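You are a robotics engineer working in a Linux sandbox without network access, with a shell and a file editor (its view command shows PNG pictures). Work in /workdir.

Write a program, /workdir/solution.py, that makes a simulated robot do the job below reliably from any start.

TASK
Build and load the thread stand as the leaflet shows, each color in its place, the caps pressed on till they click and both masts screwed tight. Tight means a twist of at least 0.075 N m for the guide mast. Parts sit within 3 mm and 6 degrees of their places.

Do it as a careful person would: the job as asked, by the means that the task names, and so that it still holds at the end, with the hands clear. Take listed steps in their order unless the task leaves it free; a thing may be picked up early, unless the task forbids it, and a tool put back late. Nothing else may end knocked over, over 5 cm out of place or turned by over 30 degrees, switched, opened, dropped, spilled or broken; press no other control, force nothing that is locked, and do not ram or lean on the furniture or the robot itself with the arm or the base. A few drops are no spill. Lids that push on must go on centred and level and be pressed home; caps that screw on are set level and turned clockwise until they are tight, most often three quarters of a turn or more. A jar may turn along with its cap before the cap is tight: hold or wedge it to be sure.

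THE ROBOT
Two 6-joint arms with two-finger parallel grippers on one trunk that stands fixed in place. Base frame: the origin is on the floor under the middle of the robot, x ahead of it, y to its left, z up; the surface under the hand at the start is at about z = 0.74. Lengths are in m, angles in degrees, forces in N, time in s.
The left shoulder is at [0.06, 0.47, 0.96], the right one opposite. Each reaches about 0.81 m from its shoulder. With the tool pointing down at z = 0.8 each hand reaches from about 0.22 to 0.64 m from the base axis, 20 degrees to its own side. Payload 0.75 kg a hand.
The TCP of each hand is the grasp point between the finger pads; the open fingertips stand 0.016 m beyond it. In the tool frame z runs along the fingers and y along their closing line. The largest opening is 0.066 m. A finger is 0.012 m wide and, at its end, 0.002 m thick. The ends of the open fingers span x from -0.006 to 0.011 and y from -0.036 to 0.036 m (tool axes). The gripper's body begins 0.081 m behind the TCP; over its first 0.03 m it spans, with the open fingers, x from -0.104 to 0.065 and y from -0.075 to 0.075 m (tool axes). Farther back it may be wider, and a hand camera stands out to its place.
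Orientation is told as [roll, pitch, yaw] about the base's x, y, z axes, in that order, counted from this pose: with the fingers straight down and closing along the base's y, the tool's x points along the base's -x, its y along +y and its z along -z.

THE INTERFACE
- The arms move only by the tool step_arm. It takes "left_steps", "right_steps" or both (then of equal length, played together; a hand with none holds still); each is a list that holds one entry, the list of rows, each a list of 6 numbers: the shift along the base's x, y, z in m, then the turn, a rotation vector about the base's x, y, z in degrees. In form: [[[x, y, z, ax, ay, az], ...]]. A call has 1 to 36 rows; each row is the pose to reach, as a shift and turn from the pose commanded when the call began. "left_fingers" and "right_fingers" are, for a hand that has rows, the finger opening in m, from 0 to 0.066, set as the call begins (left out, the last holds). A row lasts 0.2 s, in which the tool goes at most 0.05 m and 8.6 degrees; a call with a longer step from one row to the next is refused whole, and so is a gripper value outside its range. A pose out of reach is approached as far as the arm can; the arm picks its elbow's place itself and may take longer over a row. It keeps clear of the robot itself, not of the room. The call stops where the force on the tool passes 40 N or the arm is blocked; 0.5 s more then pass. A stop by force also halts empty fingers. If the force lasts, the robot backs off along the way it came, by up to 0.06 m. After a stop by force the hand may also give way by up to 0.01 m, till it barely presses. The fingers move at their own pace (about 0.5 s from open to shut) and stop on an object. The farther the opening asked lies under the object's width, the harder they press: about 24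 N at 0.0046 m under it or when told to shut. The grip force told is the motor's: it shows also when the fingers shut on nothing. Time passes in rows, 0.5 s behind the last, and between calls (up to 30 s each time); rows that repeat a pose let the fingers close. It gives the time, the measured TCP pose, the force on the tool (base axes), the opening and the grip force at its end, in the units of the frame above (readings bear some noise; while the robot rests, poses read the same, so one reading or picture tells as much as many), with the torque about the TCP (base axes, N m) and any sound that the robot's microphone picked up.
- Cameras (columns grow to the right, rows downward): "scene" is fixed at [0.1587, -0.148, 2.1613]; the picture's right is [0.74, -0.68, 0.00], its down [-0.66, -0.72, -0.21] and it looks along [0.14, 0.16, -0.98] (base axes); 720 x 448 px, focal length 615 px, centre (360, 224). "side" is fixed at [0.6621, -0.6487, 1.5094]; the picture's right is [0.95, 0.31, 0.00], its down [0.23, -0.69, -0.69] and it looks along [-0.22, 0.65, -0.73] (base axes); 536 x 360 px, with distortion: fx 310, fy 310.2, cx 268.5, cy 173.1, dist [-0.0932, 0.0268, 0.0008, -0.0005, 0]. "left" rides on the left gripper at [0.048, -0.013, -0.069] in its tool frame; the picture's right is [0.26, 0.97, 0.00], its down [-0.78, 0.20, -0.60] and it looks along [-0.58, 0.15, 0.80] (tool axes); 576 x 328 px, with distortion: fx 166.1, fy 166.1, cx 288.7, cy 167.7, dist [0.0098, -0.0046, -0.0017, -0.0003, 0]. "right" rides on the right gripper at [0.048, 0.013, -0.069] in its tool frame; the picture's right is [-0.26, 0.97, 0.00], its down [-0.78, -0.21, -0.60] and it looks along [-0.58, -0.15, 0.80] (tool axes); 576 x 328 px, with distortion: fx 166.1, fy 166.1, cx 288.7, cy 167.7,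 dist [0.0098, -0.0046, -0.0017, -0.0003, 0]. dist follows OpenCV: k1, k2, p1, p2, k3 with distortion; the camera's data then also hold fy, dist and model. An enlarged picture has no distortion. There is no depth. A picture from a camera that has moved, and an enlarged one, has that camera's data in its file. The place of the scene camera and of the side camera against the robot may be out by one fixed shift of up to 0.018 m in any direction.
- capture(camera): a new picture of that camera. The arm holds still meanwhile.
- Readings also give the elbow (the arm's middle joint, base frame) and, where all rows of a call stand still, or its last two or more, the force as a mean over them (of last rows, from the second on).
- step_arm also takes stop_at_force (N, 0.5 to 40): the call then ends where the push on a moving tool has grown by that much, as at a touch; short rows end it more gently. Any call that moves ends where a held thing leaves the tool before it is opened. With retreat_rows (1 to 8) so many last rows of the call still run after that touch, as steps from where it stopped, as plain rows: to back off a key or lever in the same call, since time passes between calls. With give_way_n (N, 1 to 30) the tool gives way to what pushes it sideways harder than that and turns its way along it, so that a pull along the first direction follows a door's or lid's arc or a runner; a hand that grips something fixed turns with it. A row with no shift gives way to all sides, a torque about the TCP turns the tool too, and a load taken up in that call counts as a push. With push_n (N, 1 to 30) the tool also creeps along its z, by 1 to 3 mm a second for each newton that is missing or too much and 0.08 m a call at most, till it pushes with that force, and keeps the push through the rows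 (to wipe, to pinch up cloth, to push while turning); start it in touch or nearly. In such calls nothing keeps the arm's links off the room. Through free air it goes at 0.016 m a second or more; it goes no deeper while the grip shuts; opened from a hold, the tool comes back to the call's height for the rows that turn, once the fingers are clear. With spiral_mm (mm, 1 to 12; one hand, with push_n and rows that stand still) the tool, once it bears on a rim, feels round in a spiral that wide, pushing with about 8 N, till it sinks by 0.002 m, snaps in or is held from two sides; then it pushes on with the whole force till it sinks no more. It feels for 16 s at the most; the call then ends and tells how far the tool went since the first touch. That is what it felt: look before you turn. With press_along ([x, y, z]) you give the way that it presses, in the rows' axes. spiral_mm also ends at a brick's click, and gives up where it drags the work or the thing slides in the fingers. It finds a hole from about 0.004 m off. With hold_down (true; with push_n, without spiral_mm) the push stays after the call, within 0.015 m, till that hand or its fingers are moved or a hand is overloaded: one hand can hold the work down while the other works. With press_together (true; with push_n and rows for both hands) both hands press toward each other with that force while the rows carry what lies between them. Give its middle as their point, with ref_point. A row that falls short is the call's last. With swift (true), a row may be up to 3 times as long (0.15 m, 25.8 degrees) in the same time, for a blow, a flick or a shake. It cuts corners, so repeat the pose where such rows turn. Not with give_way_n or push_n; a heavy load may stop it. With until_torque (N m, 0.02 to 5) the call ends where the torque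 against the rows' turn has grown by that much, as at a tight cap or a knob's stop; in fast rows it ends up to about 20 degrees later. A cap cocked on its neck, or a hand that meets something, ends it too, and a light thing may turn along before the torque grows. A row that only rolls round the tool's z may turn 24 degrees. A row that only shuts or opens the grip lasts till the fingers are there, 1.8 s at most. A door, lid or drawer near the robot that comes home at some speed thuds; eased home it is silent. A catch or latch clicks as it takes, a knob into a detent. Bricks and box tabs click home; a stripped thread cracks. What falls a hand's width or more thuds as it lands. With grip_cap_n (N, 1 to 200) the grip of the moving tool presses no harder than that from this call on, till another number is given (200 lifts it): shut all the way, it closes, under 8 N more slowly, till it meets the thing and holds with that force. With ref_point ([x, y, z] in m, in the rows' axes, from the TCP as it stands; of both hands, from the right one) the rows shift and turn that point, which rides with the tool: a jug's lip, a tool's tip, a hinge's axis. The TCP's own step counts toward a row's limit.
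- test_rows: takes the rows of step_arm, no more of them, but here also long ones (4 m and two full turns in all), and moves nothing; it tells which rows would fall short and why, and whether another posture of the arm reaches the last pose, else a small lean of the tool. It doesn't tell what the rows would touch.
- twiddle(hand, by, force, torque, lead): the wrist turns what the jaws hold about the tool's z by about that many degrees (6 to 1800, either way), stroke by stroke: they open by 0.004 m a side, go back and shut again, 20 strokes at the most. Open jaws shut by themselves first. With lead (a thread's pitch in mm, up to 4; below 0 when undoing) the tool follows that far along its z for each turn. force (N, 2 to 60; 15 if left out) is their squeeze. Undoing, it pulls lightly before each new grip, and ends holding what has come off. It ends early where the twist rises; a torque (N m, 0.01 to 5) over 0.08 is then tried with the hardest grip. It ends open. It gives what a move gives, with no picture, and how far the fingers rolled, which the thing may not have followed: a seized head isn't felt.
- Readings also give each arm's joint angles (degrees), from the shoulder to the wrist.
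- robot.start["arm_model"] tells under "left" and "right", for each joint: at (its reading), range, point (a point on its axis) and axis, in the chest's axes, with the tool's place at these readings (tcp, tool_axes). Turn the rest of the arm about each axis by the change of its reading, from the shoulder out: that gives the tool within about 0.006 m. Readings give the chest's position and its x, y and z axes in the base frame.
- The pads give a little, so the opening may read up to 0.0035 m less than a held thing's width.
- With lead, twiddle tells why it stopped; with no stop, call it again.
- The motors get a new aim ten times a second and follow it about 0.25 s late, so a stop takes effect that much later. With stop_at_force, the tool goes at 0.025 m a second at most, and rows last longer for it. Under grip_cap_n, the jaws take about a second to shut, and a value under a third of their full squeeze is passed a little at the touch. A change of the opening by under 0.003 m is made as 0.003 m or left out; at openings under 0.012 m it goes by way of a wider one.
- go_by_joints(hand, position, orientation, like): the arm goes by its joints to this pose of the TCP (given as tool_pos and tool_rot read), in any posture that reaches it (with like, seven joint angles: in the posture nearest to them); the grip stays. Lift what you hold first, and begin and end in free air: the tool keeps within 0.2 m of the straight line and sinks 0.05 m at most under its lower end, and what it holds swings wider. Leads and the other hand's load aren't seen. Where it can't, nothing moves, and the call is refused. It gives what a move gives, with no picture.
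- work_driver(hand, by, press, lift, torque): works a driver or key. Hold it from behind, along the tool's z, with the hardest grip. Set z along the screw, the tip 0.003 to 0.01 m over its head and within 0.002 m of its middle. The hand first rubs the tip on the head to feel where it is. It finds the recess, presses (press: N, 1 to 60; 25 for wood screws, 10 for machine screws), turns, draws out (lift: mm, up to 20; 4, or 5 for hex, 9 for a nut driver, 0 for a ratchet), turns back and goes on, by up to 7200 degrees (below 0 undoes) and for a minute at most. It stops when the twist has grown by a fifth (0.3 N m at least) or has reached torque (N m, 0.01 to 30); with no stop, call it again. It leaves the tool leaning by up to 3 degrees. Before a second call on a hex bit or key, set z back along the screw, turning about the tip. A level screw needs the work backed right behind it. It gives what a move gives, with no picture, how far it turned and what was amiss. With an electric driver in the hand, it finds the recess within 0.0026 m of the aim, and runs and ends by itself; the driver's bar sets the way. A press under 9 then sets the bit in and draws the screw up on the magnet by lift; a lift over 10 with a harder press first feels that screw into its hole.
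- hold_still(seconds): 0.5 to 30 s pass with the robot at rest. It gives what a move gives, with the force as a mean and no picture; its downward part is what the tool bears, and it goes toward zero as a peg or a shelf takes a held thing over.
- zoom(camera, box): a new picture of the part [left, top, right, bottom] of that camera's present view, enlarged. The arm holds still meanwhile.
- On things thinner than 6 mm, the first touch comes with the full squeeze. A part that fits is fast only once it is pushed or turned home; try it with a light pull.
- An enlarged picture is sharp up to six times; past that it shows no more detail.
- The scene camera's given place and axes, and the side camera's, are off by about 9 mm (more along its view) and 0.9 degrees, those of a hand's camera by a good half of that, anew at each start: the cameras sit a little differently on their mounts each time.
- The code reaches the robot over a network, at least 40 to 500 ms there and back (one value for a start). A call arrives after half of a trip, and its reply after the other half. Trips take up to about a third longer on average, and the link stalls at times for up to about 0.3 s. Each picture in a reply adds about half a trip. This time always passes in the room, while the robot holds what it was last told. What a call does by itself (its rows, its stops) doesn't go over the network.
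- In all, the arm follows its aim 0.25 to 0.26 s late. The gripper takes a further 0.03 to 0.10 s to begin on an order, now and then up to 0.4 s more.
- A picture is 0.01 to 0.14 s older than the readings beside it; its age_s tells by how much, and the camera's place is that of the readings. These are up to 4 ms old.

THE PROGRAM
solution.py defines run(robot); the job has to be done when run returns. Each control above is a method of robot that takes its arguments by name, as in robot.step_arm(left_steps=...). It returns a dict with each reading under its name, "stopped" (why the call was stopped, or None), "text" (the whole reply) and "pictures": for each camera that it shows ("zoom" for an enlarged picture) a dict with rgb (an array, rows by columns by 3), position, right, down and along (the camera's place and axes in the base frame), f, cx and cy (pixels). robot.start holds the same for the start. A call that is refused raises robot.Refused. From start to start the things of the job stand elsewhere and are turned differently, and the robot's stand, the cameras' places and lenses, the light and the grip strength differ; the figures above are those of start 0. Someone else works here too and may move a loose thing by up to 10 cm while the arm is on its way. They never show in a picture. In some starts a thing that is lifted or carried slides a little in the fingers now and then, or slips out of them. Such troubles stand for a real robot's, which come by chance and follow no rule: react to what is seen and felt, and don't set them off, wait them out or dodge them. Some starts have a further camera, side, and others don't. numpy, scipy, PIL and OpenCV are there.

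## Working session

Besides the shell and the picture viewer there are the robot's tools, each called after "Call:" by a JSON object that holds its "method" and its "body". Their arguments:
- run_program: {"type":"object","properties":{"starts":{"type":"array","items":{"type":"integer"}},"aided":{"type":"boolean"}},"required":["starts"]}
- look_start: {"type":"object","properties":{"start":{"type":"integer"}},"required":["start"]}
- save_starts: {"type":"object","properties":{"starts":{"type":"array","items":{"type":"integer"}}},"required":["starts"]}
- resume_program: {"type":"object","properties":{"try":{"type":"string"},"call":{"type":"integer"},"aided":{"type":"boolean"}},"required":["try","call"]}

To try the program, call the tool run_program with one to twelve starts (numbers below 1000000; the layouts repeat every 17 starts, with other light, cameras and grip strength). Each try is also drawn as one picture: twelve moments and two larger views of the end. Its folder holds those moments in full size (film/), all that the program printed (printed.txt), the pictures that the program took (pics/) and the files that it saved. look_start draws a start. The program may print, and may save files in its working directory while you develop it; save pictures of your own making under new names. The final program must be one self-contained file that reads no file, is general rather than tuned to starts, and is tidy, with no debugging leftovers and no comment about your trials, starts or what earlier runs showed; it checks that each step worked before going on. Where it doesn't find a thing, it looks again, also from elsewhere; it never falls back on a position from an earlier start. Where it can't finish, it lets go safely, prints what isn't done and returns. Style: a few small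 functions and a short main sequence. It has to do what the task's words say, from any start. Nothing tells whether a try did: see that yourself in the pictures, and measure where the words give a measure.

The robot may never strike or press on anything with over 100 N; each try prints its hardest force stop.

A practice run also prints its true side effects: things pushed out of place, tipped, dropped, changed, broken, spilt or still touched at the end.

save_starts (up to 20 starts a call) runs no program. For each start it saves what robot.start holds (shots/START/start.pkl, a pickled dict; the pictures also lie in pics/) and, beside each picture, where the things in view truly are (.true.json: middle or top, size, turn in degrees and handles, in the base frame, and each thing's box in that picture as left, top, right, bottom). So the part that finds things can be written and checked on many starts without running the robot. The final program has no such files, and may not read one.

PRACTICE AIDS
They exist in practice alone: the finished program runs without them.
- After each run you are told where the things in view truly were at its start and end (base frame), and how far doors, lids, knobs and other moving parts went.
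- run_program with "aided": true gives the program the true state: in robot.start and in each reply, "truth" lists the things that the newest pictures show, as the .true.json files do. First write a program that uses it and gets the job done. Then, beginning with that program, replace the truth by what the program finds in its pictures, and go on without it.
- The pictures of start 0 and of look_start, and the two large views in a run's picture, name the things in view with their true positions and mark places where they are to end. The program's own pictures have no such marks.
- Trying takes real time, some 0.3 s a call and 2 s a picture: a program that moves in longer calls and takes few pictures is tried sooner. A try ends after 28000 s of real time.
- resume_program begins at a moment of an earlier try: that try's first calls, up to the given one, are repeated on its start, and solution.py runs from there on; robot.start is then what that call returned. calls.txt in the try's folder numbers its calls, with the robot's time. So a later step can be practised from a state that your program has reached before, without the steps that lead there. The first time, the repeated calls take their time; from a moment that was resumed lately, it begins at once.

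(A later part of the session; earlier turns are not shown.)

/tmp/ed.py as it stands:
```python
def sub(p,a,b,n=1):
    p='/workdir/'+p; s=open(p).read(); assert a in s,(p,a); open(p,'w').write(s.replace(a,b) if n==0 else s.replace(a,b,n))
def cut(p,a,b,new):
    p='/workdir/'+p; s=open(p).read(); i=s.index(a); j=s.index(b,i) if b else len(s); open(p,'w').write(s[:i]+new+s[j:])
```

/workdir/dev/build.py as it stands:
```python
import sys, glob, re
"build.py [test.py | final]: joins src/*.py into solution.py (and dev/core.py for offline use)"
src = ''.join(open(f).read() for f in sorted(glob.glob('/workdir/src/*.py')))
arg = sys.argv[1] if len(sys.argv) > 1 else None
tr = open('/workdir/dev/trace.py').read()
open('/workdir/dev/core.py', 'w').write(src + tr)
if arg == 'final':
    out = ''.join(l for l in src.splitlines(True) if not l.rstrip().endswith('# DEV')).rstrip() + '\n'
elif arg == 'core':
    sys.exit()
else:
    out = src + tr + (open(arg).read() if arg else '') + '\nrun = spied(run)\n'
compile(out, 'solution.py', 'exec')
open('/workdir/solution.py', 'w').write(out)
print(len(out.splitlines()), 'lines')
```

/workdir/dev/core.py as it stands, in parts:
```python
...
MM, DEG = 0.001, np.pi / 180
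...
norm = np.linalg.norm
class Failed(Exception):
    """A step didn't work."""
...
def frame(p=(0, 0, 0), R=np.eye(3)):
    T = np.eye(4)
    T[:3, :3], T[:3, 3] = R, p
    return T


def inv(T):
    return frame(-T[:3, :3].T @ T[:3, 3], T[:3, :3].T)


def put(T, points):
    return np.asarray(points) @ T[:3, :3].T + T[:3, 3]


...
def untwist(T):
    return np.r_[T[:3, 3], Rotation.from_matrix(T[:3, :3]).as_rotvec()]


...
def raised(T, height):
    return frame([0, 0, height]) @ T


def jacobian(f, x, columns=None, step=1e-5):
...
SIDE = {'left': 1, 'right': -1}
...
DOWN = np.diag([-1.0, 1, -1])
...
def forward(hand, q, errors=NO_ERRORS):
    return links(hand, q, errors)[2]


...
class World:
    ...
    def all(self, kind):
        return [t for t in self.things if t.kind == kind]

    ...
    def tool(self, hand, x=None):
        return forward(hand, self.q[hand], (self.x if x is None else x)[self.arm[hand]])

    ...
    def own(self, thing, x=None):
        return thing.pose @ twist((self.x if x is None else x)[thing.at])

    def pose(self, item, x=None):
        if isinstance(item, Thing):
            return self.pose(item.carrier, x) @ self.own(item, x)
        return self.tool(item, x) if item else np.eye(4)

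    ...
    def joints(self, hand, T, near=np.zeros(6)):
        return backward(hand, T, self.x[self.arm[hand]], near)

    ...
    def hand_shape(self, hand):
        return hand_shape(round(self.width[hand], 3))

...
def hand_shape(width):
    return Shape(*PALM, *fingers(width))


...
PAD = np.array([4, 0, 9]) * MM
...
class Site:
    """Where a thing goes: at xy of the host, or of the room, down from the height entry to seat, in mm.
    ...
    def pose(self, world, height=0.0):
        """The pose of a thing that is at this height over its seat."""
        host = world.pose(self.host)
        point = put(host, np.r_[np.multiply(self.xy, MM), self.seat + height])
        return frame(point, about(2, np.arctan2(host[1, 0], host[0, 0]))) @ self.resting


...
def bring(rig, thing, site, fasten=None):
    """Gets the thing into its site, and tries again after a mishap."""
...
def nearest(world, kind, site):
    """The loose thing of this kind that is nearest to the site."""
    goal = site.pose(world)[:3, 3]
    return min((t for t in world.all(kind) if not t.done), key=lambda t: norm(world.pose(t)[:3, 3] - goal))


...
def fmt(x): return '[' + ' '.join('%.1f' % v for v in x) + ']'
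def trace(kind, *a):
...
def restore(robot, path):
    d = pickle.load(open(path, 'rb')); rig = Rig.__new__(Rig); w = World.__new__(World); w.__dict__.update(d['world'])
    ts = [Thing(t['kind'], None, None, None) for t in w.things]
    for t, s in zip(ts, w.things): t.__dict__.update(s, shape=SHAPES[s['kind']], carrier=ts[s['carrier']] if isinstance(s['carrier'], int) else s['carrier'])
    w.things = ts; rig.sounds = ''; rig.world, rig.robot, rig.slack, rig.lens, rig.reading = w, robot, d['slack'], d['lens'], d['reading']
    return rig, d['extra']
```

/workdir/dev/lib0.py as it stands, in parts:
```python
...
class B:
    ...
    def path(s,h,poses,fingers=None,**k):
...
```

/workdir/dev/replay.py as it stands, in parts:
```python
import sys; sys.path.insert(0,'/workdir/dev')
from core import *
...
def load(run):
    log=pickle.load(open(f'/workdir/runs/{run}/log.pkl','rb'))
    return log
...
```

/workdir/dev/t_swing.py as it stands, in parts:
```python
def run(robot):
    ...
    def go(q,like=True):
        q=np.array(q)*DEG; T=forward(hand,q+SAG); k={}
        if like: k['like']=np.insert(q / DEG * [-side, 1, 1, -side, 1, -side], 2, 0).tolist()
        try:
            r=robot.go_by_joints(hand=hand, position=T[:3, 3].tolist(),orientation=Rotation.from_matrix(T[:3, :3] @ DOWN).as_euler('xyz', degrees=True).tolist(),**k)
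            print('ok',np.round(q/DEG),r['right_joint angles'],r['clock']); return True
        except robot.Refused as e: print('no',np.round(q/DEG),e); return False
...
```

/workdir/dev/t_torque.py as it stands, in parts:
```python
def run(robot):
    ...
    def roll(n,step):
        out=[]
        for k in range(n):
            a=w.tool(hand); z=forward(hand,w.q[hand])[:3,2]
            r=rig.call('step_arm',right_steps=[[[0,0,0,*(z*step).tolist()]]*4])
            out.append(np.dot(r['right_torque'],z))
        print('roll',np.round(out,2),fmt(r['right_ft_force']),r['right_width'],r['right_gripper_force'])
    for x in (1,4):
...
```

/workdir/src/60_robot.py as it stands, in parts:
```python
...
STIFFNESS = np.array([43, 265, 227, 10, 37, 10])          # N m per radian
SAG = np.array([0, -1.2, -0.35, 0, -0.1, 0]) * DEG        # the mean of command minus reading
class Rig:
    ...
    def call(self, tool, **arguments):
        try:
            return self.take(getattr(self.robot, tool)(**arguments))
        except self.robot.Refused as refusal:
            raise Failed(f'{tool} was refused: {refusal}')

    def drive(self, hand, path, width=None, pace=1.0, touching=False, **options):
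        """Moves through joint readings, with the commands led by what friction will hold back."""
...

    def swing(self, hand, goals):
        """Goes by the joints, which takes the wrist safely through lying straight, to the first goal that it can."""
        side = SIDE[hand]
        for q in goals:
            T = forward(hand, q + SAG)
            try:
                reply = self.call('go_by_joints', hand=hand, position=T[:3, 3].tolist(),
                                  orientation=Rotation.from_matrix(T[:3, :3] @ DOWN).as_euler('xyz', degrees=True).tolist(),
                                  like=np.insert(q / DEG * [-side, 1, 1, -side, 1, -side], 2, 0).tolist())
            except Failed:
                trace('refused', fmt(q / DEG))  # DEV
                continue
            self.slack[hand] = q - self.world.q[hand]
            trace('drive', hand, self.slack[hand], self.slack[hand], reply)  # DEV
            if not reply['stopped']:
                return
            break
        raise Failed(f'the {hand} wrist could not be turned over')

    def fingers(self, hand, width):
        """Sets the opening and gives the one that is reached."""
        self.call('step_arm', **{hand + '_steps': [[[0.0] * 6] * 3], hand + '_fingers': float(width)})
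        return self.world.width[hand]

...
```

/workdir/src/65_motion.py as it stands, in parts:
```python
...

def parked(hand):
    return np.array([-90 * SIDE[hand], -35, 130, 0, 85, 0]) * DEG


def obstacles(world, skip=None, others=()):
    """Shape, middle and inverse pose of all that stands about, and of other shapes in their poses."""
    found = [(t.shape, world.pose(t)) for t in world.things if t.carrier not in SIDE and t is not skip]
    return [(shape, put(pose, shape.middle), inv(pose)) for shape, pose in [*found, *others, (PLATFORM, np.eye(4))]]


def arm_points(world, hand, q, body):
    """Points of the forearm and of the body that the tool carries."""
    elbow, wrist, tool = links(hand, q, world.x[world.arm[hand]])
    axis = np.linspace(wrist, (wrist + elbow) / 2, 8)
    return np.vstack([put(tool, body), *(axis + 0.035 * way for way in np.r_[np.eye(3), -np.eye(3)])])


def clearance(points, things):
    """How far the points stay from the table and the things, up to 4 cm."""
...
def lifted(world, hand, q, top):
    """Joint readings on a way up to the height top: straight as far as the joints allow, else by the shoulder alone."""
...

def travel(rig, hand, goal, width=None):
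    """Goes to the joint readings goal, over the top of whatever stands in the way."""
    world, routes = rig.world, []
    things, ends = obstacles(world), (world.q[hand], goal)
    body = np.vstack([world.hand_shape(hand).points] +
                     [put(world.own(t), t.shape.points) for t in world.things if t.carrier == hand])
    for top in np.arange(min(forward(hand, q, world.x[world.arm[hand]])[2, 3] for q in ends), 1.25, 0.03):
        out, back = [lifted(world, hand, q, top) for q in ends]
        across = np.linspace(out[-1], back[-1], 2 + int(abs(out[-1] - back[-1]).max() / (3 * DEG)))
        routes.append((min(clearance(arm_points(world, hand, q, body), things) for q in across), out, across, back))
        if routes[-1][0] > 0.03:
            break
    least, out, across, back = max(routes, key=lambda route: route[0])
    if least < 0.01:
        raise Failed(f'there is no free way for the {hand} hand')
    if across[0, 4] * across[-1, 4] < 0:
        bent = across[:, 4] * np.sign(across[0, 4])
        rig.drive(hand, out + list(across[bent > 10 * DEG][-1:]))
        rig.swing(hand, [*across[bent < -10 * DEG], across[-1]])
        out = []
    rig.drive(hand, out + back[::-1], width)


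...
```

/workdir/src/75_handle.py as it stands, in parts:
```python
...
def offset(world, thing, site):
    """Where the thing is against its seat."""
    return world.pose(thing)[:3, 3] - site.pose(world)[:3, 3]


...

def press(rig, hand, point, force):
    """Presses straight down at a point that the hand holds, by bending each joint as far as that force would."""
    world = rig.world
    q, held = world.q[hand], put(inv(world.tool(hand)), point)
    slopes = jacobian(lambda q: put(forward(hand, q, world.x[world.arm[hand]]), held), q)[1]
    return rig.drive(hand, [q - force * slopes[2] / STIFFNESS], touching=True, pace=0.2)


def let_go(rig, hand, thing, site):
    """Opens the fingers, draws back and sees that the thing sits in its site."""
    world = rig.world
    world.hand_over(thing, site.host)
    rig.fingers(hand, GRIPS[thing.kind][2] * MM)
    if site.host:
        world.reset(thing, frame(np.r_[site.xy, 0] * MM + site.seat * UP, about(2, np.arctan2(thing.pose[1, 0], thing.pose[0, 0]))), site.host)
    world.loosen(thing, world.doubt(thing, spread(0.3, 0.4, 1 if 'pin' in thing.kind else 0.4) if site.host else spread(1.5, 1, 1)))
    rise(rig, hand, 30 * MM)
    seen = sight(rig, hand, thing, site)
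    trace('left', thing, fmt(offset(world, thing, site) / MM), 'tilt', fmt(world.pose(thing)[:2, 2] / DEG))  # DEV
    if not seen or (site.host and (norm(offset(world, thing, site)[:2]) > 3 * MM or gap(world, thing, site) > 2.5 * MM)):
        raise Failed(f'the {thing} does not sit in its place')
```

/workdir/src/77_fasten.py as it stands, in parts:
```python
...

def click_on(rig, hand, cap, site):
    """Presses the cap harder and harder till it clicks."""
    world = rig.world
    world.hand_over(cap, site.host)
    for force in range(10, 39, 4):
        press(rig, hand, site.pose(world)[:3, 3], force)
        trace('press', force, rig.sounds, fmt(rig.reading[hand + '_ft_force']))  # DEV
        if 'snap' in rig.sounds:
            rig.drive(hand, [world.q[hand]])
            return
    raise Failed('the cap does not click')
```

```bash
cd /workdir; (time python dev/ck.py 033_start45 385) > /tmp/ck45.out 2>&1 &
(time python dev/ck.py 033_start47 381; time python dev/ck.py 033_start51 333) > /tmp/ck47.out 2>&1 &
sed -n 563,587p runs/033_start45/trace.txt | cut -c1-150; sed -n 512,546p runs/033_start47/trace.txt | cut -c1-150; sed -n 434,457p runs/033_start51/trace.txt | cut -c1-150; wait; cat /tmp/ck45.out /tmp/ck47.out
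```

```text
#385 == leg cap right cost 0.4 goal held t610
   see 329 #387 r base n45 sh 0.94 sur 0.4 d[0.2 0.3 0.4] r[0.0 -0.0 -0.0]
   see 330 #387 r spool_pin n39 sh 0.56 sur 0.3 d[-0.0 -0.1 -0.2] r[0.4 0.1 -0.0]
   see 331 #387 r reel n100 sh 0.80 sur 0.6 d[0.2 0.3 0.5] r[0.2 -0.1 -0.0]
   see 332 #387 r cap n148 sh 0.88 sur 0.3 d[-0.2 -0.0 -0.2] r[0.1 -0.1 -0.9]
   see 333 #389 r base n39 sh 1.00 sur 0.6 d[-0.6 0.1 0.3] r[0.0 -0.0 -0.0]
   see 334 #389 r spool_pin n22 sh 0.85 sur 0.1 d[0.0 0.0 0.1] r[0.1 0.1 0.0]
   see 335 #389 r reel n113 sh 0.94 sur 1.0 d[0.1 0.6 0.4] r[0.4 -0.0 -0.0]
   see 336 #389 r cap n193 sh 0.90 sur 0.1 d[-0.0 0.0 -0.1] r[0.0 -0.2 -0.1]
#389 over [0.5 0.3 21.4]
#390 read [-0.1 0.7 2.3] [2.1 3.0 3.4]
   see 337 #391 r base n31 sh 1.00 sur 0.1 d[-0.2 0.2 0.0] r[0.0 0.0 -0.0]
   see 338 #391 r spool_pin n0 sh 0.00 sur 0.0 d[0.0 0.0 0.0] r[0.0 0.0 0.0]
   see 339 #391 r reel n95 sh 0.99 sur 0.7 d[0.2 0.4 0.4] r[-0.1 0.0 0.0]
   see 340 #391 r cap n250 sh 0.90 sur 0.3 d[-0.0 -0.0 -0.0] r[-0.0 -0.0 0.4]
#391 seen [0.1 0.7 2.2] entry 11
#392 press 10  [3.8 5.1 15.0]
#393 press 14  [8.6 11.9 18.7]
#394 press 18  [4.6 6.3 22.9]
#395 press 22  [9.9 13.1 28.1]
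#396 press 26  [8.2 9.7 34.0]
#397 press 30  [2.1 4.7 8.2]
#398 TEXT ['stops so far: 1, the hardest at 42 N', 'stopped in row 11 (right hand): the force on the tool passed its limit at 42 N (the readings are f
   drive #398 r t638 slack [ 0.29  5.48  2.4  -0.05  2.86  0.86] err [ 0.12  4.38  2.   -0.25  2.61  0.66] F [-2.7 -3.8 1.1] w 13.7 stopped in row 11 
Trying again, as the right hand was stopped: stopped in row 11 (right hand): the force on the tool passed its limit at 42 N (the readings are from aft
#381 == leg cap right cost 0.4 goal held t743
   see 310 #383 r base n138 sh 0.89 sur 0.6 d[-0.1 0.1 0.6] r[0.0 -0.1 0.0]
   see 311 #383 r spool_pin n39 sh 0.54 sur 0.3 d[0.0 -0.1 -0.4] r[0.3 0.1 0.0]
   see 312 #383 r reel n131 sh 0.88 sur 0.5 d[0.2 0.2 0.7] r[-0.0 -0.1 -0.0]
   see 313 #383 r cap n162 sh 0.82 sur 0.2 d[0.1 -0.0 -0.0] r[0.0 -0.4 -0.1]
   see 314 #385 r base n106 sh 0.79 sur 0.6 d[0.0 0.1 0.3] r[-0.0 -0.1 0.1]
   see 315 #385 r spool_pin n4 sh 0.00 sur 0.9 d[-0.0 -0.1 -1.0] r[1.3 -0.9 -0.0]
   see 316 #385 r reel n134 sh 0.93 sur 0.7 d[0.3 0.2 0.7] r[-0.1 -0.0 -0.0]
   see 317 #385 r cap n197 sh 0.82 sur 0.2 d[0.0 0.0 0.0] r[0.1 -0.1 0.4]
#385 over [-0.4 -0.8 23.1]
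#386 read [-0.2 1.7 10.0] [-2.4 -2.6 8.7]
   see 318 #387 r base n79 sh 0.69 sur 0.3 d[-0.3 -0.4 -0.0] r[-0.0 0.1 0.1]
   see 319 #387 r spool_pin n0 sh 0.00 sur 0.0 d[0.0 0.0 0.0] r[0.0 0.0 0.0]
   see 320 #387 r reel n123 sh 0.97 sur 1.1 d[0.3 -0.1 1.3] r[0.7 -1.3 -0.0] MOVED 29
   see 321 #387 r cap n224 sh 0.85 sur 0.3 d[0.1 0.0 0.1] r[0.1 -0.1 0.8]
#387 seen [-0.1 1.9 10.1] entry 11
   see 322 #390 r base n104 sh 0.77 sur 0.7 d[-0.0 0.1 0.4] r[-0.0 -0.1 0.0]
   see 323 #390 r spool_pin n2 sh 0.00 sur 0.0 d[0.0 0.0 0.0] r[0.0 0.0 0.0]
   see 324 #390 r reel n137 sh 0.91 sur 1.3 d[0.6 0.1 -0.5] r[-0.7 1.2 -0.0] MOVED 23
   see 325 #390 r cap n195 sh 0.81 sur 0.1 d[0.0 0.0 -0.0] r[0.0 -0.2 -0.0]
#390 over [0.4 0.7 22.1]
#391 read [-1.6 -0.5 1.4] [-1.0 -1.2 2.1]
   see 326 #392 r base n52 sh 0.69 sur 0.9 d[0.2 -0.2 0.4] r[0.0 -0.1 0.0]
   see 327 #392 r spool_pin n0 sh 0.00 sur 0.0 d[0.0 0.0 0.0] r[0.0 0.0 0.0]
   see 328 #392 r reel n71 sh 1.00 sur 2.1 d[1.2 -0.3 0.7] r[-0.4 0.6 -0.0] MOVED 7
   see 329 #392 r cap n240 sh 0.83 sur 0.2 d[-0.0 -0.0 0.0] r[0.0 0.1 0.7]
#392 seen [-1.8 -0.5 1.2] entry 11
#393 press 10  [6.9 5.7 14.8]
#394 press 14  [5.8 7.2 17.8]
#395 press 18  [10.1 9.2 23.6]
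#396 press 22  [11.0 10.9 27.9]
#397 press 26  [12.1 11.4 34.2]
#398 TEXT ['stops so far: 1, the hardest at 46 N', 'stopped in row 11 (right hand): the force on the tool passed its limit at 46 N (the readings are f
   drive #398 r t777 slack [-0.26  3.75  1.66 -0.23  0.46 -0.12] err [-0.09  2.65  1.26 -0.03  0.21  0.08] F [-0.3 0.0 -3.6] w 14.7 stopped in row 11 
Trying again, as the right hand was stopped: stopped in row 11 (right hand): the force on the tool passed its limit at 46 N (the readings are from aft
#333 == leg cap right cost 0.7 goal held t623
   see 263 #335 r base n73 sh 0.87 sur 0.2 d[-0.2 -0.1 0.0] r[-0.0 0.0 -0.2]
   see 264 #335 r spool_pin n40 sh 0.54 sur 0.3 d[0.0 -0.0 -0.7] r[-0.1 0.0 0.0]
   see 265 #335 r reel n79 sh 0.83 sur 0.6 d[0.0 -0.2 1.0] r[0.4 -0.1 -0.0]
   see 266 #335 r cap n137 sh 0.80 sur 0.5 d[-0.6 -0.3 -0.2] r[-0.2 0.3 -0.1]
   see 267 #337 r base n54 sh 0.89 sur 0.4 d[0.8 1.2 0.1] r[0.0 0.0 0.1]
   see 268 #337 r spool_pin n28 sh 0.67 sur 0.6 d[0.1 -0.0 -0.8] r[0.0 0.8 -0.0]
   see 269 #337 r reel n121 sh 0.93 sur 0.6 d[0.0 0.3 0.5] r[0.4 0.0 0.0]
   see 270 #337 r cap n191 sh 0.86 sur 0.3 d[-0.2 -0.1 -0.1] r[-0.1 0.0 0.4]
#337 over [0.8 -0.7 22.6]
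#338 read [-0.4 -1.0 0.6] [-5.2 -8.5 4.3]
   see 271 #339 r base n22 sh 1.00 sur 0.2 d[-0.0 -0.7 -0.0] r[-0.0 0.0 -0.2]
   see 272 #339 r spool_pin n0 sh 0.00 sur 0.0 d[0.0 0.0 0.0] r[0.0 0.0 0.0]
   see 273 #339 r reel n99 sh 0.97 sur 1.9 d[-1.0 0.5 0.2] r[-0.4 0.0 0.0]
   see 274 #339 r cap n253 sh 0.83 sur 0.4 d[-0.1 -0.1 -0.0] r[-0.1 0.0 0.5]
#339 seen [-0.7 -0.2 1.0] entry 11
#340 press 10  [3.1 8.0 14.2]
#341 press 14  [-0.7 -1.2 20.8]
#342 press 18  [8.4 16.1 24.3]
#343 press 22  [9.1 17.3 30.4]
#344 press 26  [2.1 6.1 36.9]
#345 TEXT ['stops so far: 1, the hardest at 45 N', 'stopped in row 3 (right hand): the force on the tool passed its limit at 45 N (the readings are fr
   drive #345 r t651 slack [-0.2   3.66  2.82 -0.18  4.94  0.09] err [-0.03  2.56  2.42  0.02  4.69 -0.11] F [-1.1 0.1 -3.9] w 0.0 stopped in row 3 (r
Trying again, as the right hand was stopped: stopped in row 3 (right hand): the force on the tool passed its limit at 45 N (the readings are from afte
CK 385 call 385
resume at call 467

real	1m45.240s
user	1m43.592s
sys	0m1.187s
CK 381 call 381
resume at call 422

real	1m42.546s
user	1m40.945s
sys	0m0.631s
CK 333 call 333
resume at call 360

real	1m11.410s
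user	1m34.358s
sys	0m0.927s
```

```bash
cd /workdir; cat > /tmp/pr.py <<'E'
import sys; sys.path.insert(0,'/workdir/dev')
from replay import *
for run,a,b in (('033_start47',364,372),('033_start47',386,399),('033_start45',388,399),('033_start51',336,346),('033_start60',385,394),('033_start60',408,414)):
    log=load(run); print(run); T0=None
    for i in range(a,b):
        n,k,r=log[i]
        if n=='zoom': continue
        T=frame(r['right_tool_pos'],Rotation.from_euler('xyz',r['right_tool_rot'],degrees=True).as_matrix()@DOWN)
        if T0 is None: T0=T
        pad=put(T,PAD)-put(T0,PAD); rot=Rotation.from_matrix(T[:3,:3]@T0[:3,:3].T).as_rotvec(degrees=True)
        print(i,fmt(pad/MM),fmt(rot),'tilt %.0f'%(np.arccos(-T[2,2])/DEG),'F',fmt(r['right_ft_force']),'M',np.round(r['right_torque'],2),'w %.1f'%(r['right_width']/MM),r.get('heard',''),np.round(r['right_joint angles']))
E
python /tmp/pr.py; grep -n "cap" runs/033_start47/printed.txt | tail -5 | cut -c1-300; ls runs/033_start47/film
```

```text
033_start47
365 [0.0 0.0 0.0] [0.0 0.0 0.0] tilt 33 F [11.7 14.2 -1.5] M [-0.13  0.19 -0.01] w 14.9  [52. 52.  0. 54. -4. 42.  1.]
367 [-1.2 0.0 -17.5] [0.2 0.4 0.2] tilt 33 F [-4.1 -4.2 3.0] M [-0.2   0.09 -0.05] w 14.9  [52. 53.  0. 54. -4. 40.  1.]
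369 [-2.5 -3.3 -19.5] [-0.4 1.2 -0.1] tilt 32 F [8.4 10.8 13.2] M [ 0.2   0.01 -0.01] w 14.9 snap [51. 53.  0. 55. -4. 40.  1.]
370 [-2.8 -3.1 -19.4] [-0.4 1.3 -0.0] tilt 32 F [4.0 5.6 2.5] M [ 0.15  0.03 -0.02] w 14.9  [51. 53.  0. 55. -4. 41.  1.]
371 [-2.9 -3.5 -19.6] [-0.6 1.3 -0.1] tilt 32 F [1.2 2.0 2.7] M [ 0.16 -0.03 -0.03] w 31.6  [51. 53.  0. 55. -4. 41.  1.]
033_start47
386 [0.0 0.0 0.0] [0.0 0.0 0.0] tilt 24 F [-2.4 -2.6 8.7] M [-0.17  0.03  0.03] w 15.4  [42. 36.  0. 83.  1. 37. -8.]
388 [0.5 -2.6 21.2] [-0.8 0.6 -1.0] tilt 23 F [0.3 0.2 -6.3] M [ 0.17 -0.13 -0.01] w 15.4  [42. 34.  0. 81. -0. 41. -7.]
389 [0.9 -1.2 12.2] [-0.4 0.5 -1.0] tilt 24 F [0.7 1.0 3.6] M [-0.16  0.14  0.02] w 15.4  [42. 35.  0. 81.  0. 40. -7.]
391 [-1.2 -2.2 -8.5] [-0.5 0.9 -0.0] tilt 24 F [-1.0 -1.2 2.1] M [-0.02  0.05  0.01] w 15.4  [42. 37.  0. 83.  2. 37. -9.]
393 [-4.2 -6.4 -10.4] [-1.2 1.5 0.1] tilt 23 F [6.9 5.7 14.8] M [ 0.2  -0.07 -0.03] w 15.0  [42. 37.  0. 83.  1. 38. -9.]
394 [-7.7 -10.4 -9.9] [-2.1 2.2 -0.0] tilt 21 F [5.8 7.2 17.8] M [ 0.44 -0.29 -0.16] w 14.9  [42. 36.  0. 84.  1. 39. -9.]
395 [-11.3 -14.0 -10.3] [-3.2 3.0 0.5] tilt 20 F [10.1 9.2 23.6] M [ 0.34 -0.22 -0.13] w 14.9  [42. 36.  0. 84.  1. 40. -9.]
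396 [-16.9 -20.7 -11.6] [-4.9 4.4 0.7] tilt 18 F [11.0 10.9 27.9] M [ 0.32 -0.2  -0.07] w 14.9  [42. 36.  0. 84.  0. 43. -9.]
397 [-23.0 -28.3 -10.8] [-6.7 5.6 1.3] tilt 16 F [12.1 11.4 34.2] M [ 0.59 -0.51 -0.1 ] w 14.9  [ 42.  35.   0.  85.  -0.  44. -10.]
398 [-40.6 -48.1 -31.0] [-11.9 9.8 2.0] tilt 9 F [-0.3 0.0 -3.6] M [-0.08  0.22 -0.03] w 14.7  [ 42.  36.   0.  86.  -1.  49. -10.]
033_start45
388 [0.0 0.0 0.0] [0.0 0.0 0.0] tilt 37 F [0.6 1.6 2.4] M [-0.24  0.15  0.  ] w 15.3  [55. 44.  0. 68. -0. 30.  4.]
390 [-0.3 0.5 -19.2] [-0.2 -0.1 0.5] tilt 37 F [2.1 3.0 3.4] M [-0.3   0.15  0.  ] w 15.3  [55. 46.  0. 69. -0. 28.  4.]
392 [-2.4 -3.6 -22.5] [-1.0 1.0 0.2] tilt 36 F [3.8 5.1 15.0] M [ 0.29 -0.22 -0.01] w 15.2  [54. 46.  0. 69.  0. 29.  4.]
393 [-5.6 -6.7 -22.9] [-1.9 1.8 0.6] tilt 35 F [8.6 11.9 18.7] M [ 0.21 -0.27 -0.01] w 15.0  [54. 45.  0. 70.  1. 30.  3.]
394 [-9.3 -11.3 -22.9] [-3.1 3.1 0.3] tilt 33 F [4.6 6.3 22.9] M [ 0.33 -0.41  0.05] w 15.0  [54. 45.  0. 70.  1. 33.  3.]
395 [-15.5 -18.4 -24.0] [-4.8 4.7 0.3] tilt 31 F [9.9 13.1 28.1] M [ 0.29 -0.49 -0.02] w 15.0  [54. 44.  0. 70.  2. 35.  3.]
396 [-23.7 -29.6 -27.2] [-7.3 7.2 0.1] tilt 27 F [8.2 9.7 34.0] M [ 0.6  -0.58 -0.01] w 15.0  [54. 43.  0. 71.  2. 38.  3.]
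397 [-56.8 -65.3 -89.7] [-16.9 14.6 0.4] tilt 15 F [2.1 4.7 8.2] M [ 0.04 -0.01  0.01] w 15.0  [55. 47.  0. 75.  2. 43.  3.]
398 [-73.0 -83.7 -102.5] [-21.0 18.8 0.2] tilt 10 F [-2.7 -3.8 1.1] M [-0.14  0.02  0.03] w 13.7  [55. 47.  0. 76.  4. 48.  3.]
033_start51
336 [0.0 0.0 0.0] [0.0 0.0 0.0] tilt 45 F [1.4 5.0 3.8] M [-0.24  0.16 -0.01] w 15.8  [59. 52.  0. 58. -1. 26. -1.]
338 [-1.2 -0.1 -22.0] [-0.6 -0.1 0.5] tilt 44 F [-5.2 -8.5 4.3] M [-0.2   0.14 -0.01] w 15.8  [59. 54.  0. 58. -1. 24. -1.]
340 [-2.8 -3.8 -23.7] [-1.8 0.7 0.2] tilt 43 F [3.1 8.0 14.2] M [ 0.51 -0.22  0.01] w 15.8  [59. 54.  0. 58. -2. 26. -1.]
341 [-5.0 -8.1 -24.0] [-3.2 1.9 0.1] tilt 41 F [-0.7 -1.2 20.8] M [ 0.56 -0.2   0.02] w 15.8  [59. 53.  0. 58. -1. 28. -1.]
342 [-7.7 -13.2 -23.8] [-4.9 3.1 -0.2] tilt 39 F [8.4 16.1 24.3] M [ 0.54 -0.21 -0.01] w 15.8  [59. 53.  0. 58. -1. 31. -1.]
343 [-12.1 -21.1 -24.9] [-7.5 4.4 -0.1] tilt 36 F [9.1 17.3 30.4] M [ 0.48 -0.12 -0.01] w 15.8  [59. 52.  0. 58. -1. 34. -1.]
344 [-20.0 -34.6 -30.7] [-11.6 6.6 -0.1] tilt 32 F [2.1 6.1 36.9] M [ 0.64 -0.16  0.02] w 15.8  [59. 52.  0. 58. -1. 39. -1.]
345 [-27.1 -48.6 -61.5] [-15.6 8.9 -0.2] tilt 27 F [-1.1 0.1 -3.9] M [-0.31  0.12 -0.01] w 0.0  [59. 54.  0. 59. -1. 41. -1.]
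033_start60
386 [0.0 0.0 0.0] [0.0 0.0 0.0] tilt 16 F [3.3 2.7 3.6] M [-0.12  0.19 -0.04] w 15.6  [40. 27.  0. 95.  2. 43.  2.]
388 [1.5 1.1 -13.8] [-0.0 -0.1 0.1] tilt 16 F [1.6 2.2 4.3] M [-0.19  0.2   0.  ] w 15.6  [40. 29.  0. 95.  2. 41.  2.]
390 [-2.3 -0.8 -16.5] [-0.5 0.7 0.1] tilt 15 F [5.5 4.7 13.7] M [-0.01 -0.02  0.03] w 15.6  [40. 29.  0. 95.  3. 42.  2.]
391 [-5.5 -2.1 -16.9] [-1.0 1.5 0.4] tilt 14 F [7.8 5.5 18.5] M [ 0.05 -0.39  0.07] w 15.6 snap [40. 29.  0. 95.  3. 43.  2.]
392 [-5.6 -2.0 -16.7] [-1.0 1.5 0.3] tilt 14 F [3.9 2.7 6.3] M [ 0.05 -0.1   0.04] w 15.6  [40. 29.  0. 95.  3. 43.  2.]
393 [-7.5 -2.2 -17.4] [-1.1 1.7 0.4] tilt 14 F [2.5 0.3 2.0] M [ 0.2  -0.14  0.  ] w 31.4  [40. 29.  0. 95.  3. 43.  2.]
033_start60
408 [0.0 0.0 0.0] [0.0 0.0 0.0] tilt 26 F [1.9 2.1 3.8] M [-0.21  0.18  0.02] w 15.8  [49. 42.  0. 72.  4. 40. -3.]
410 [-2.7 -1.5 -1.3] [-0.5 0.5 0.1] tilt 25 F [7.0 5.6 15.0] M [ 0.16 -0.37  0.06] w 15.8  [49. 42.  0. 72.  4. 40. -3.]
411 [-4.5 -4.1 -1.7] [-1.0 1.0 0.1] tilt 24 F [6.9 6.8 19.5] M [ 0.14 -0.47  0.05] w 15.8 snap [49. 42.  0. 73.  5. 41. -3.]
412 [-4.7 -4.1 -1.3] [-1.2 0.9 0.1] tilt 24 F [-2.9 -4.7 4.0] M [ 0.26 -0.28 -0.02] w 15.8  [49. 42.  0. 73.  4. 41. -2.]
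413 [-6.5 -4.0 -1.7] [-1.2 1.4 0.0] tilt 24 F [-1.7 -4.1 4.0] M [ 0.02 -0.18 -0.04] w 31.9  [49. 42.  0. 73.  5. 42. -2.]
10:Trying again, as the cap is not where it was.
11:Trying again, as the cap is not where it was.
12:Trying again, as the cap is not where it was.
13:Trying again, as the cap is not where it was.
14:<run_path>.Failed: the cap could not be put in its place
00_0s.png
01_52s.png
02_89s.png
03_118s.png
04_169s.png
05_214s.png
06_305s.png
07_381s.png
08_529s.png
09_653s.png
10_863s.png
11_947s.png
```

```bash
cd /workdir; cat > /tmp/e1.py <<'E'
exec(open('/tmp/ed.py').read())
cut('src/75_handle.py','def press(rig','def let_go','')
cut('src/77_fasten.py','def click_on',None,'''def click_on(rig, hand, cap, site):
    """Presses the cap harder and harder till it clicks.

    Each joint is bent as far as a force straight down would bend it, and what drifts all the same is taken back.
    """
    world, bias = rig.world, 0
    held, centred = world.own(cap)[:3, 3], frame(-offset(world, cap, site) * [1, 1, 0]) @ world.tool(hand)
    for force in np.arange(4, 32, 1.5):
        if 'snap' in rig.sounds or norm(rig.reading[hand + '_ft_force']) > 36:
            break
        q = world.joints(hand, raised(centred, world.pose(cap)[2, 3] - put(centred, held)[2]), world.q[hand])
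        slopes = jacobian(lambda q: put(forward(hand, q), held), q)[1]
        bias += 0.6 * (q - world.q[hand])
        rig.drive(hand, [q + bias - force * slopes[2] / STIFFNESS], touching=True, pace=0.2)
        trace('press', force, rig.sounds, fmt(offset(world, cap, site) / MM), fmt(untwist(world.tool(hand) @ inv(centred))[3:] / DEG), fmt(rig.reading[hand + '_ft_force']), np.round(rig.reading[hand + '_torque'], 2), 'bias', np.round(bias / DEG, 2), 'slack', np.round(rig.slack[hand] / DEG, 2))  # DEV
    rig.drive(hand, [world.q[hand]])
    if 'snap' not in rig.sounds:
        raise Failed('the cap does not click')

''')
cut('src/60_robot.py','    def swing(self','    def fingers(self','''    def swing(self, hand, q):
        """Takes the wrist through lying straight: by the joints, which is safer, or else in rows."""
        side, T = SIDE[hand], forward(hand, q + SAG)
        try:
            reply = self.call('go_by_joints', hand=hand, position=T[:3, 3].tolist(),
                              orientation=Rotation.from_matrix(T[:3, :3] @ DOWN).as_euler('xyz', degrees=True).tolist(),
                              like=np.insert(q / DEG * [-side, 1, 1, -side, 1, -side], 2, 0).tolist())
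        except Failed as e:
            trace('refused', fmt(self.world.q[hand] / DEG), fmt(q / DEG), e)  # DEV
            reply = self.drive(hand, [q])
        self.slack[hand] = q - self.world.q[hand]
        trace('swung', hand, fmt(self.slack[hand] / DEG))  # DEV
        if reply['stopped']:
            raise Failed(f'the {hand} wrist could not be turned over')

''')
cut('src/65_motion.py','def travel(rig','def park','''def corners_between(a, b):
    """The corners of a way from the joint readings a to b on which the wrist, if it has to turn over, does so alone."""
    if a[4] * b[4] >= 0:
        return [a, b]
    straight, bend = a + (b - a) * a[4] / (a[4] - b[4]), np.eye(6)[4] * np.sign(a[4]) * 11 * DEG
    return [a, straight + bend, straight - bend, b]


def travel(rig, hand, goal, width=None):
    """Goes to the joint readings goal, over the top of whatever stands in the way."""
    world, routes = rig.world, []
    things, ends = obstacles(world), (world.q[hand], goal)
    body = np.vstack([world.hand_shape(hand).points] +
                     [put(world.own(t), t.shape.points) for t in world.things if t.carrier == hand])
    for top in np.arange(min(forward(hand, q, world.x[world.arm[hand]])[2, 3] for q in ends), 1.25, 0.03):
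        out, back = [lifted(world, hand, q, top) for q in ends]
        corners = corners_between(out[-1], back[-1])
        across = np.vstack([np.linspace(a, b, 2 + int(abs(b - a).max() / (3 * DEG))) for a, b in zip(corners, corners[1:])])
        routes.append((min(clearance(arm_points(world, hand, q, body), things) for q in across), out, corners, back))
        if routes[-1][0] > 0.03:
            break
    least, out, corners, back = max(routes, key=lambda route: route[0])
    if least < 0.01:
        raise Failed(f'there is no free way for the {hand} hand')
    if len(corners) > 2:
        rig.drive(hand, out + corners[1:2])
        rig.swing(hand, corners[2])
        out = []
    rig.drive(hand, out + back[::-1], width)


''')
E
python /tmp/e1.py; cat > dev/t_cap.py <<'E'
def run(robot):
    import glob
    q=np.array(robot.start['right_tool_pos'])
    best=min(glob.glob('/workdir/runs/033_start*/ck_[0-9]*.pkl'),key=lambda f:norm(np.array(pickle.load(open(f,'rb'))['reading']['right_tool_pos'])-q))
    rig,_=restore(robot,best); world=rig.world; print(best)
    cap=next(t for t in world.all('cap') if t.carrier in SIDE)
    pins=[p for p in world.all('spool pin') if not any(c.carrier is p for c in world.all('cap'))]
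    mid=np.mean([world.pose(t)[:3,3] for t in world.all('cap')],0)
    pins.sort(key=lambda p:-norm(world.pose(p)[:3,3]-mid))
    for pin in pins:
        site=Site(pin,(0,0),76,65,3)
        bring(rig,cap if not cap.done else nearest(world,'cap',site),site,click_on)
E
python dev/build.py dev/t_cap.py; sed -n 465,469p runs/033_start45/calls.txt | cut -c1-150;  sed -n 420,424p runs/033_start47/calls.txt | cut -c1-150; sed -n 358,362p runs/033_start51/calls.txt | cut -c1-150
```

```text
1676 lines
465 712.8 s zoom
466 713.0 s zoom
467 713.1 s zoom
468 713.3 s zoom
469 713.4 s zoom
420 806.5 s zoom
421 807.0 s zoom
422 819.2 s step_arm
423 819.6 s zoom
424 825.0 s step_arm
358 668.5 s zoom
359 674.0 s step_arm
360 674.2 s zoom
361 674.6 s zoom
362 675.1 s zoom
```

```bash
cd /workdir; for p in "45 385" "47 381" "51 333"; do set -- $p; python - <<E
import pickle
d=pickle.load(open('/workdir/runs/033_start$1/ck_$2.pkl','rb')); print(d['reading']['clock'])
E
sed -n "$(($2-2)),$(($2+4))p" runs/033_start$1/calls.txt; done; head -3 runs/033_start45/calls.txt
```

```text
609.5
383 607.6 s step_arm
384 609.5 s step_arm
385 609.6 s zoom
386 615.1 s step_arm
387 615.2 s zoom
388 617.3 s step_arm
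389 617.4 s zoom
742.6
379 740.4 s step_arm
380 742.6 s step_arm
381 743.0 s zoom
382 747.3 s step_arm
383 747.7 s zoom
384 750.5 s step_arm
385 750.9 s zoom
623.0
331 621.0 s step_arm
332 623.0 s step_arm
333 623.3 s zoom
334 629.5 s step_arm
335 629.7 s zoom
336 632.2 s step_arm
337 632.5 s zoom
1 3.4 s step_arm
2 7.1 s step_arm
3 7.2 s zoom
```

Call:
{"method": "resume_program", "body": {"try": "033_start47", "call": 381}}

```text
start 47: the program ran to its end; ended at 759 s after 17 calls; force stops 0; side effects: none; picture: runs/035_start47/film.png
truly, at the start (base frame, m): thread stand base middle [0.519, -0.019, 0.759], turned -91.0 degrees; cone pin middle [0.446, -0.289, 0.791], turned -99.0 degrees; cone seat middle [0.378, 0.105, 0.756], turned -80.0 degrees; thread cone middle [0.537, 0.362, 0.775], turned 11.0 degrees; cone pin middle [0.438, -0.338, 0.791], turned -99.0 degrees; cone seat middle [0.376, 0.35, 0.756], turned -9.0 degrees; thread cone middle [0.358, 0.268, 0.775], turned 167.0 degrees; cone pin middle [0.43, -0.388, 0.791], turned -99.0 degrees; cone seat middle [0.439, 0.219, 0.756], turned 163.0 degrees; thread cone middle [0.363, -0.017, 0.775], turned 65.0 degrees; spool pin middle [0.393, -0.306, 0.784], turned -99.0 degrees; thread reel middle [0.681, 0.153, 0.765], turned 76.0 degrees; spool pin middle [0.385, -0.355, 0.784], turned -99.0 degrees; thread reel middle [0.599, 0.224, 0.765], turned 152.0 degrees; wound bobbin middle [0.398, -0.489, 0.746], turned 124.0 degrees; thread guide middle [0.647, -0.118, 0.756], turned -86.0 degrees
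truly, at the end (base frame, m): thread stand base middle [0.519, -0.019, 0.759], turned -91.0 degrees; cone pin middle [0.555, 0.051, 0.793], turned -58.0 degrees; cone seat middle [0.553, -0.089, 0.778], turned -103.0 degrees; thread cone middle [0.556, 0.05, 0.801], turned 10.0 degrees; cone pin middle [0.554, -0.02, 0.793], turned -48.0 degrees; cone seat middle [0.556, 0.05, 0.778], turned -26.0 degrees; thread cone middle [0.554, -0.021, 0.801], turned -157.0 degrees; cone pin middle [0.553, -0.089, 0.793], turned -45.0 degrees; cone seat middle [0.554, -0.02, 0.778], turned -128.0 degrees; thread cone middle [0.554, -0.089, 0.801], turned 46.0 degrees; spool pin middle [0.485, 0.052, 0.786], turned -64.0 degrees; thread reel middle [0.484, 0.051, 0.787], turned 92.0 degrees; spool pin middle [0.483, -0.088, 0.786], turned -75.0 degrees; thread reel middle [0.482, -0.088, 0.787], turned 167.0 degrees; wound bobbin middle [0.398, -0.489, 0.746], turned 124.0 degrees; thread guide middle [0.647, -0.118, 0.756], turned -86.0 degrees
/workdir/runs/033_start47/ck_381.pkl
real time 718 s, cpu 4 s, calls 17
```

```bash
cd /workdir; cat runs/035_start47/trace.txt | cut -c1-220
```

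```text
/workdir/runs/033_start47/ck_381.pkl
#0 == leg cap right cost 0.4 goal held t743
   see 1 #2 r base n138 sh 0.87 sur 0.6 d[-0.0 0.3 0.5] r[0.0 -0.1 -0.0]
   see 2 #2 r spool_pin n39 sh 0.55 sur 0.3 d[-0.0 -0.0 -0.4] r[0.4 0.1 -0.0]
   see 3 #2 r reel n126 sh 0.90 sur 1.1 d[0.1 0.7 0.7] r[-0.0 -0.1 0.0]
   see 4 #2 r cap n170 sh 0.81 sur 1.6 d[2.4 0.2 -2.6] r[-0.1 -0.5 -0.0] MOVED 282
   see 5 #4 r base n105 sh 0.77 sur 0.5 d[0.0 0.2 0.2] r[-0.0 -0.0 0.1]
   see 6 #4 r spool_pin n2 sh 0.00 sur 0.8 d[-0.1 -0.1 -0.9] r[0.9 -1.0 -0.0]
   see 7 #4 r reel n138 sh 0.92 sur 1.2 d[0.4 0.5 1.0] r[-0.0 -0.1 -0.0]
   see 8 #4 r cap n209 sh 0.82 sur 0.6 d[0.1 -0.1 0.1] r[-0.1 0.0 -5.2]
#4 over [-1.3 0.1 22.8]
#5 read [-1.5 -1.3 0.9] [-3.4 -3.0 2.9]
   see 9 #6 r base n51 sh 0.69 sur 0.2 d[-0.1 0.0 -0.0] r[-0.0 -0.0 0.0]
   see 10 #6 r spool_pin n0 sh 0.00 sur 0.0 d[0.0 0.0 0.0] r[0.0 0.0 0.0]
   see 11 #6 r reel n69 sh 0.99 sur 2.9 d[1.6 0.1 1.5] r[-0.7 0.8 -0.0] MOVED 13
   see 12 #6 r cap n253 sh 0.85 sur 0.9 d[0.0 -0.0 0.1] r[-0.2 0.1 -6.4]
#6 seen [-1.4 -1.2 0.8] entry 11
#7 press 4.0  [-0.5 -1.6 0.2] [-0.3 0.2 0.1] [-7.2 -5.4 4.5] [ 0.06 -0.12  0.02] bias [ 0.    0.19 -0.36 -0.03  0.17  0.03] slack [-0.05  1.78 -0.43 -0.34  0.5   0.42]
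#8 press 5.5  [-0.9 -1.9 -0.1] [-0.6 0.2 -0.1] [-3.7 -4.8 9.2] [ 0.18 -0.19 -0.02] bias [ 0.05  0.23 -0.36 -0.   -0.11  0.13] slack [ 0.16  2.06  0.54  0.36  0.2  -0.28]
#9 press 7.0  [0.0 -0.8 0.0] [0.1 0.0 -0.1] [1.9 1.0 11.4] [-0.09  0.06  0.01] bias [ 0.01  0.28 -0.34  0.46 -0.49 -0.25] slack [-0.05  2.37  0.4   0.18  0.29 -0.23]
#10 press 8.5  [-0.7 -1.8 -0.1] [-0.4 0.0 0.1] [-3.9 -5.1 10.0] [ 0.16 -0.11 -0.02] bias [ 0.08  0.35 -0.5   0.32 -0.36 -0.13] slack [ 0.27  2.65 -0.38  0.1   0.7   0.11]
#11 press 10.0  [-1.1 -1.8 -0.2] [-0.4 0.2 0.1] [2.6 1.3 13.8] [-0.07 -0.1   0.  ] bias [ 0.09  0.45 -0.62  0.49 -0.49 -0.12] slack [ 0.28  2.95  0.42  0.57  0.61 -0.33]
#12 press 11.5  [-1.5 1.1 -0.5] [-0.1 0.5 0.1] [-5.1 -6.7 14.2] [ 0.17 -0.16 -0.03] bias [ 0.11  0.56 -0.75  0.63 -0.7  -0.15] slack [ 0.16  2.88  1.05  0.26  0.23 -0.36]
#13 TEXT ['heard: snap']
#13 press 13.0 snap [1.2 0.3 -1.0] [0.0 -0.3 0.1] [3.3 3.5 17.9] [-0.04  0.11 -0.05] bias [ 0.04  0.46 -0.49  0.54 -1.13 -0.18] slack [-0.11  3.01  1.1  -0.05  0.45 -0.19]
   see 13 #17 r base n89 sh 0.78 sur 1.1 d[-0.0 0.1 -0.4] r[0.1 -0.1 0.1]
   see 14 #17 r spool_pin n0 sh 0.00 sur 0.0 d[0.0 0.0 0.0] r[0.0 0.0 0.0]
   see 15 #17 r reel n84 sh 0.98 sur 1.0 d[-0.5 -0.3 -0.1] r[0.5 -0.6 0.0]
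   see 16 #17 r cap n204 sh 0.81 sur 0.5 d[-0.2 -0.1 -0.6] r[-0.0 -0.3 -0.0]
#17 left cap [-0.1 0.1 -0.3] tilt [0.1 0.1]
```

Call:
{"method": "resume_program", "body": {"try": "033_start45", "call": 385}}

```text
start 45: the program ran to its end; ended at 672 s after 45 calls; force stops 0; side effects: none; picture: runs/036_start45/film.png
truly, at the start (base frame, m): thread stand base middle [0.478, -0.012, 0.759], turned -89.0 degrees; cone pin middle [0.434, -0.219, 0.791], turned -100.0 degrees; cone seat middle [0.313, 0.318, 0.756], turned -86.0 degrees; thread cone middle [0.409, 0.382, 0.775], turned -174.0 degrees; cone pin middle [0.425, -0.268, 0.791], turned -100.0 degrees; cone seat middle [0.356, 0.081, 0.756], turned -49.0 degrees; thread cone middle [0.437, 0.205, 0.775], turned -92.0 degrees; cone pin middle [0.416, -0.317, 0.791], turned -100.0 degrees; cone seat middle [0.356, 0.205, 0.756], turned 122.0 degrees; thread cone middle [0.501, 0.315, 0.775], turned 166.0 degrees; spool pin middle [0.38, -0.234, 0.784], turned -100.0 degrees; thread reel middle [0.626, 0.375, 0.765], turned -17.0 degrees; spool pin middle [0.371, -0.284, 0.784], turned -100.0 degrees; thread reel middle [0.588, 0.483, 0.765], turned 153.0 degrees; wound bobbin middle [0.3, -0.203, 0.746], turned -169.0 degrees; thread guide middle [0.614, 0.035, 0.756], turned -94.0 degrees
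truly, at the end (base frame, m): thread stand base middle [0.478, -0.012, 0.759], turned -89.0 degrees; cone pin middle [0.512, 0.059, 0.793], turned -60.0 degrees; cone seat middle [0.512, 0.059, 0.778], turned -83.0 degrees; thread cone middle [0.513, 0.059, 0.801], turned -177.0 degrees; cone pin middle [0.513, -0.012, 0.793], turned -44.0 degrees; cone seat middle [0.515, -0.082, 0.778], turned -71.0 degrees; thread cone middle [0.514, -0.013, 0.801], turned -59.0 degrees; cone pin middle [0.515, -0.082, 0.793], turned -96.0 degrees; cone seat middle [0.513, -0.013, 0.778], turned 86.0 degrees; thread cone middle [0.516, -0.081, 0.801], turned 98.0 degrees; spool pin middle [0.441, 0.056, 0.786], turned -46.0 degrees; thread reel middle [0.441, 0.056, 0.787], turned -57.0 degrees; spool pin middle [0.444, -0.084, 0.786], turned -74.0 degrees; thread reel middle [0.444, -0.084, 0.787], turned 138.0 degrees; wound bobbin middle [0.3, -0.203, 0.746], turned -169.0 degrees; thread guide middle [0.614, 0.035, 0.756], turned -94.0 degrees
/workdir/runs/033_start45/ck_385.pkl
real time 586 s, cpu 10 s, calls 45
```

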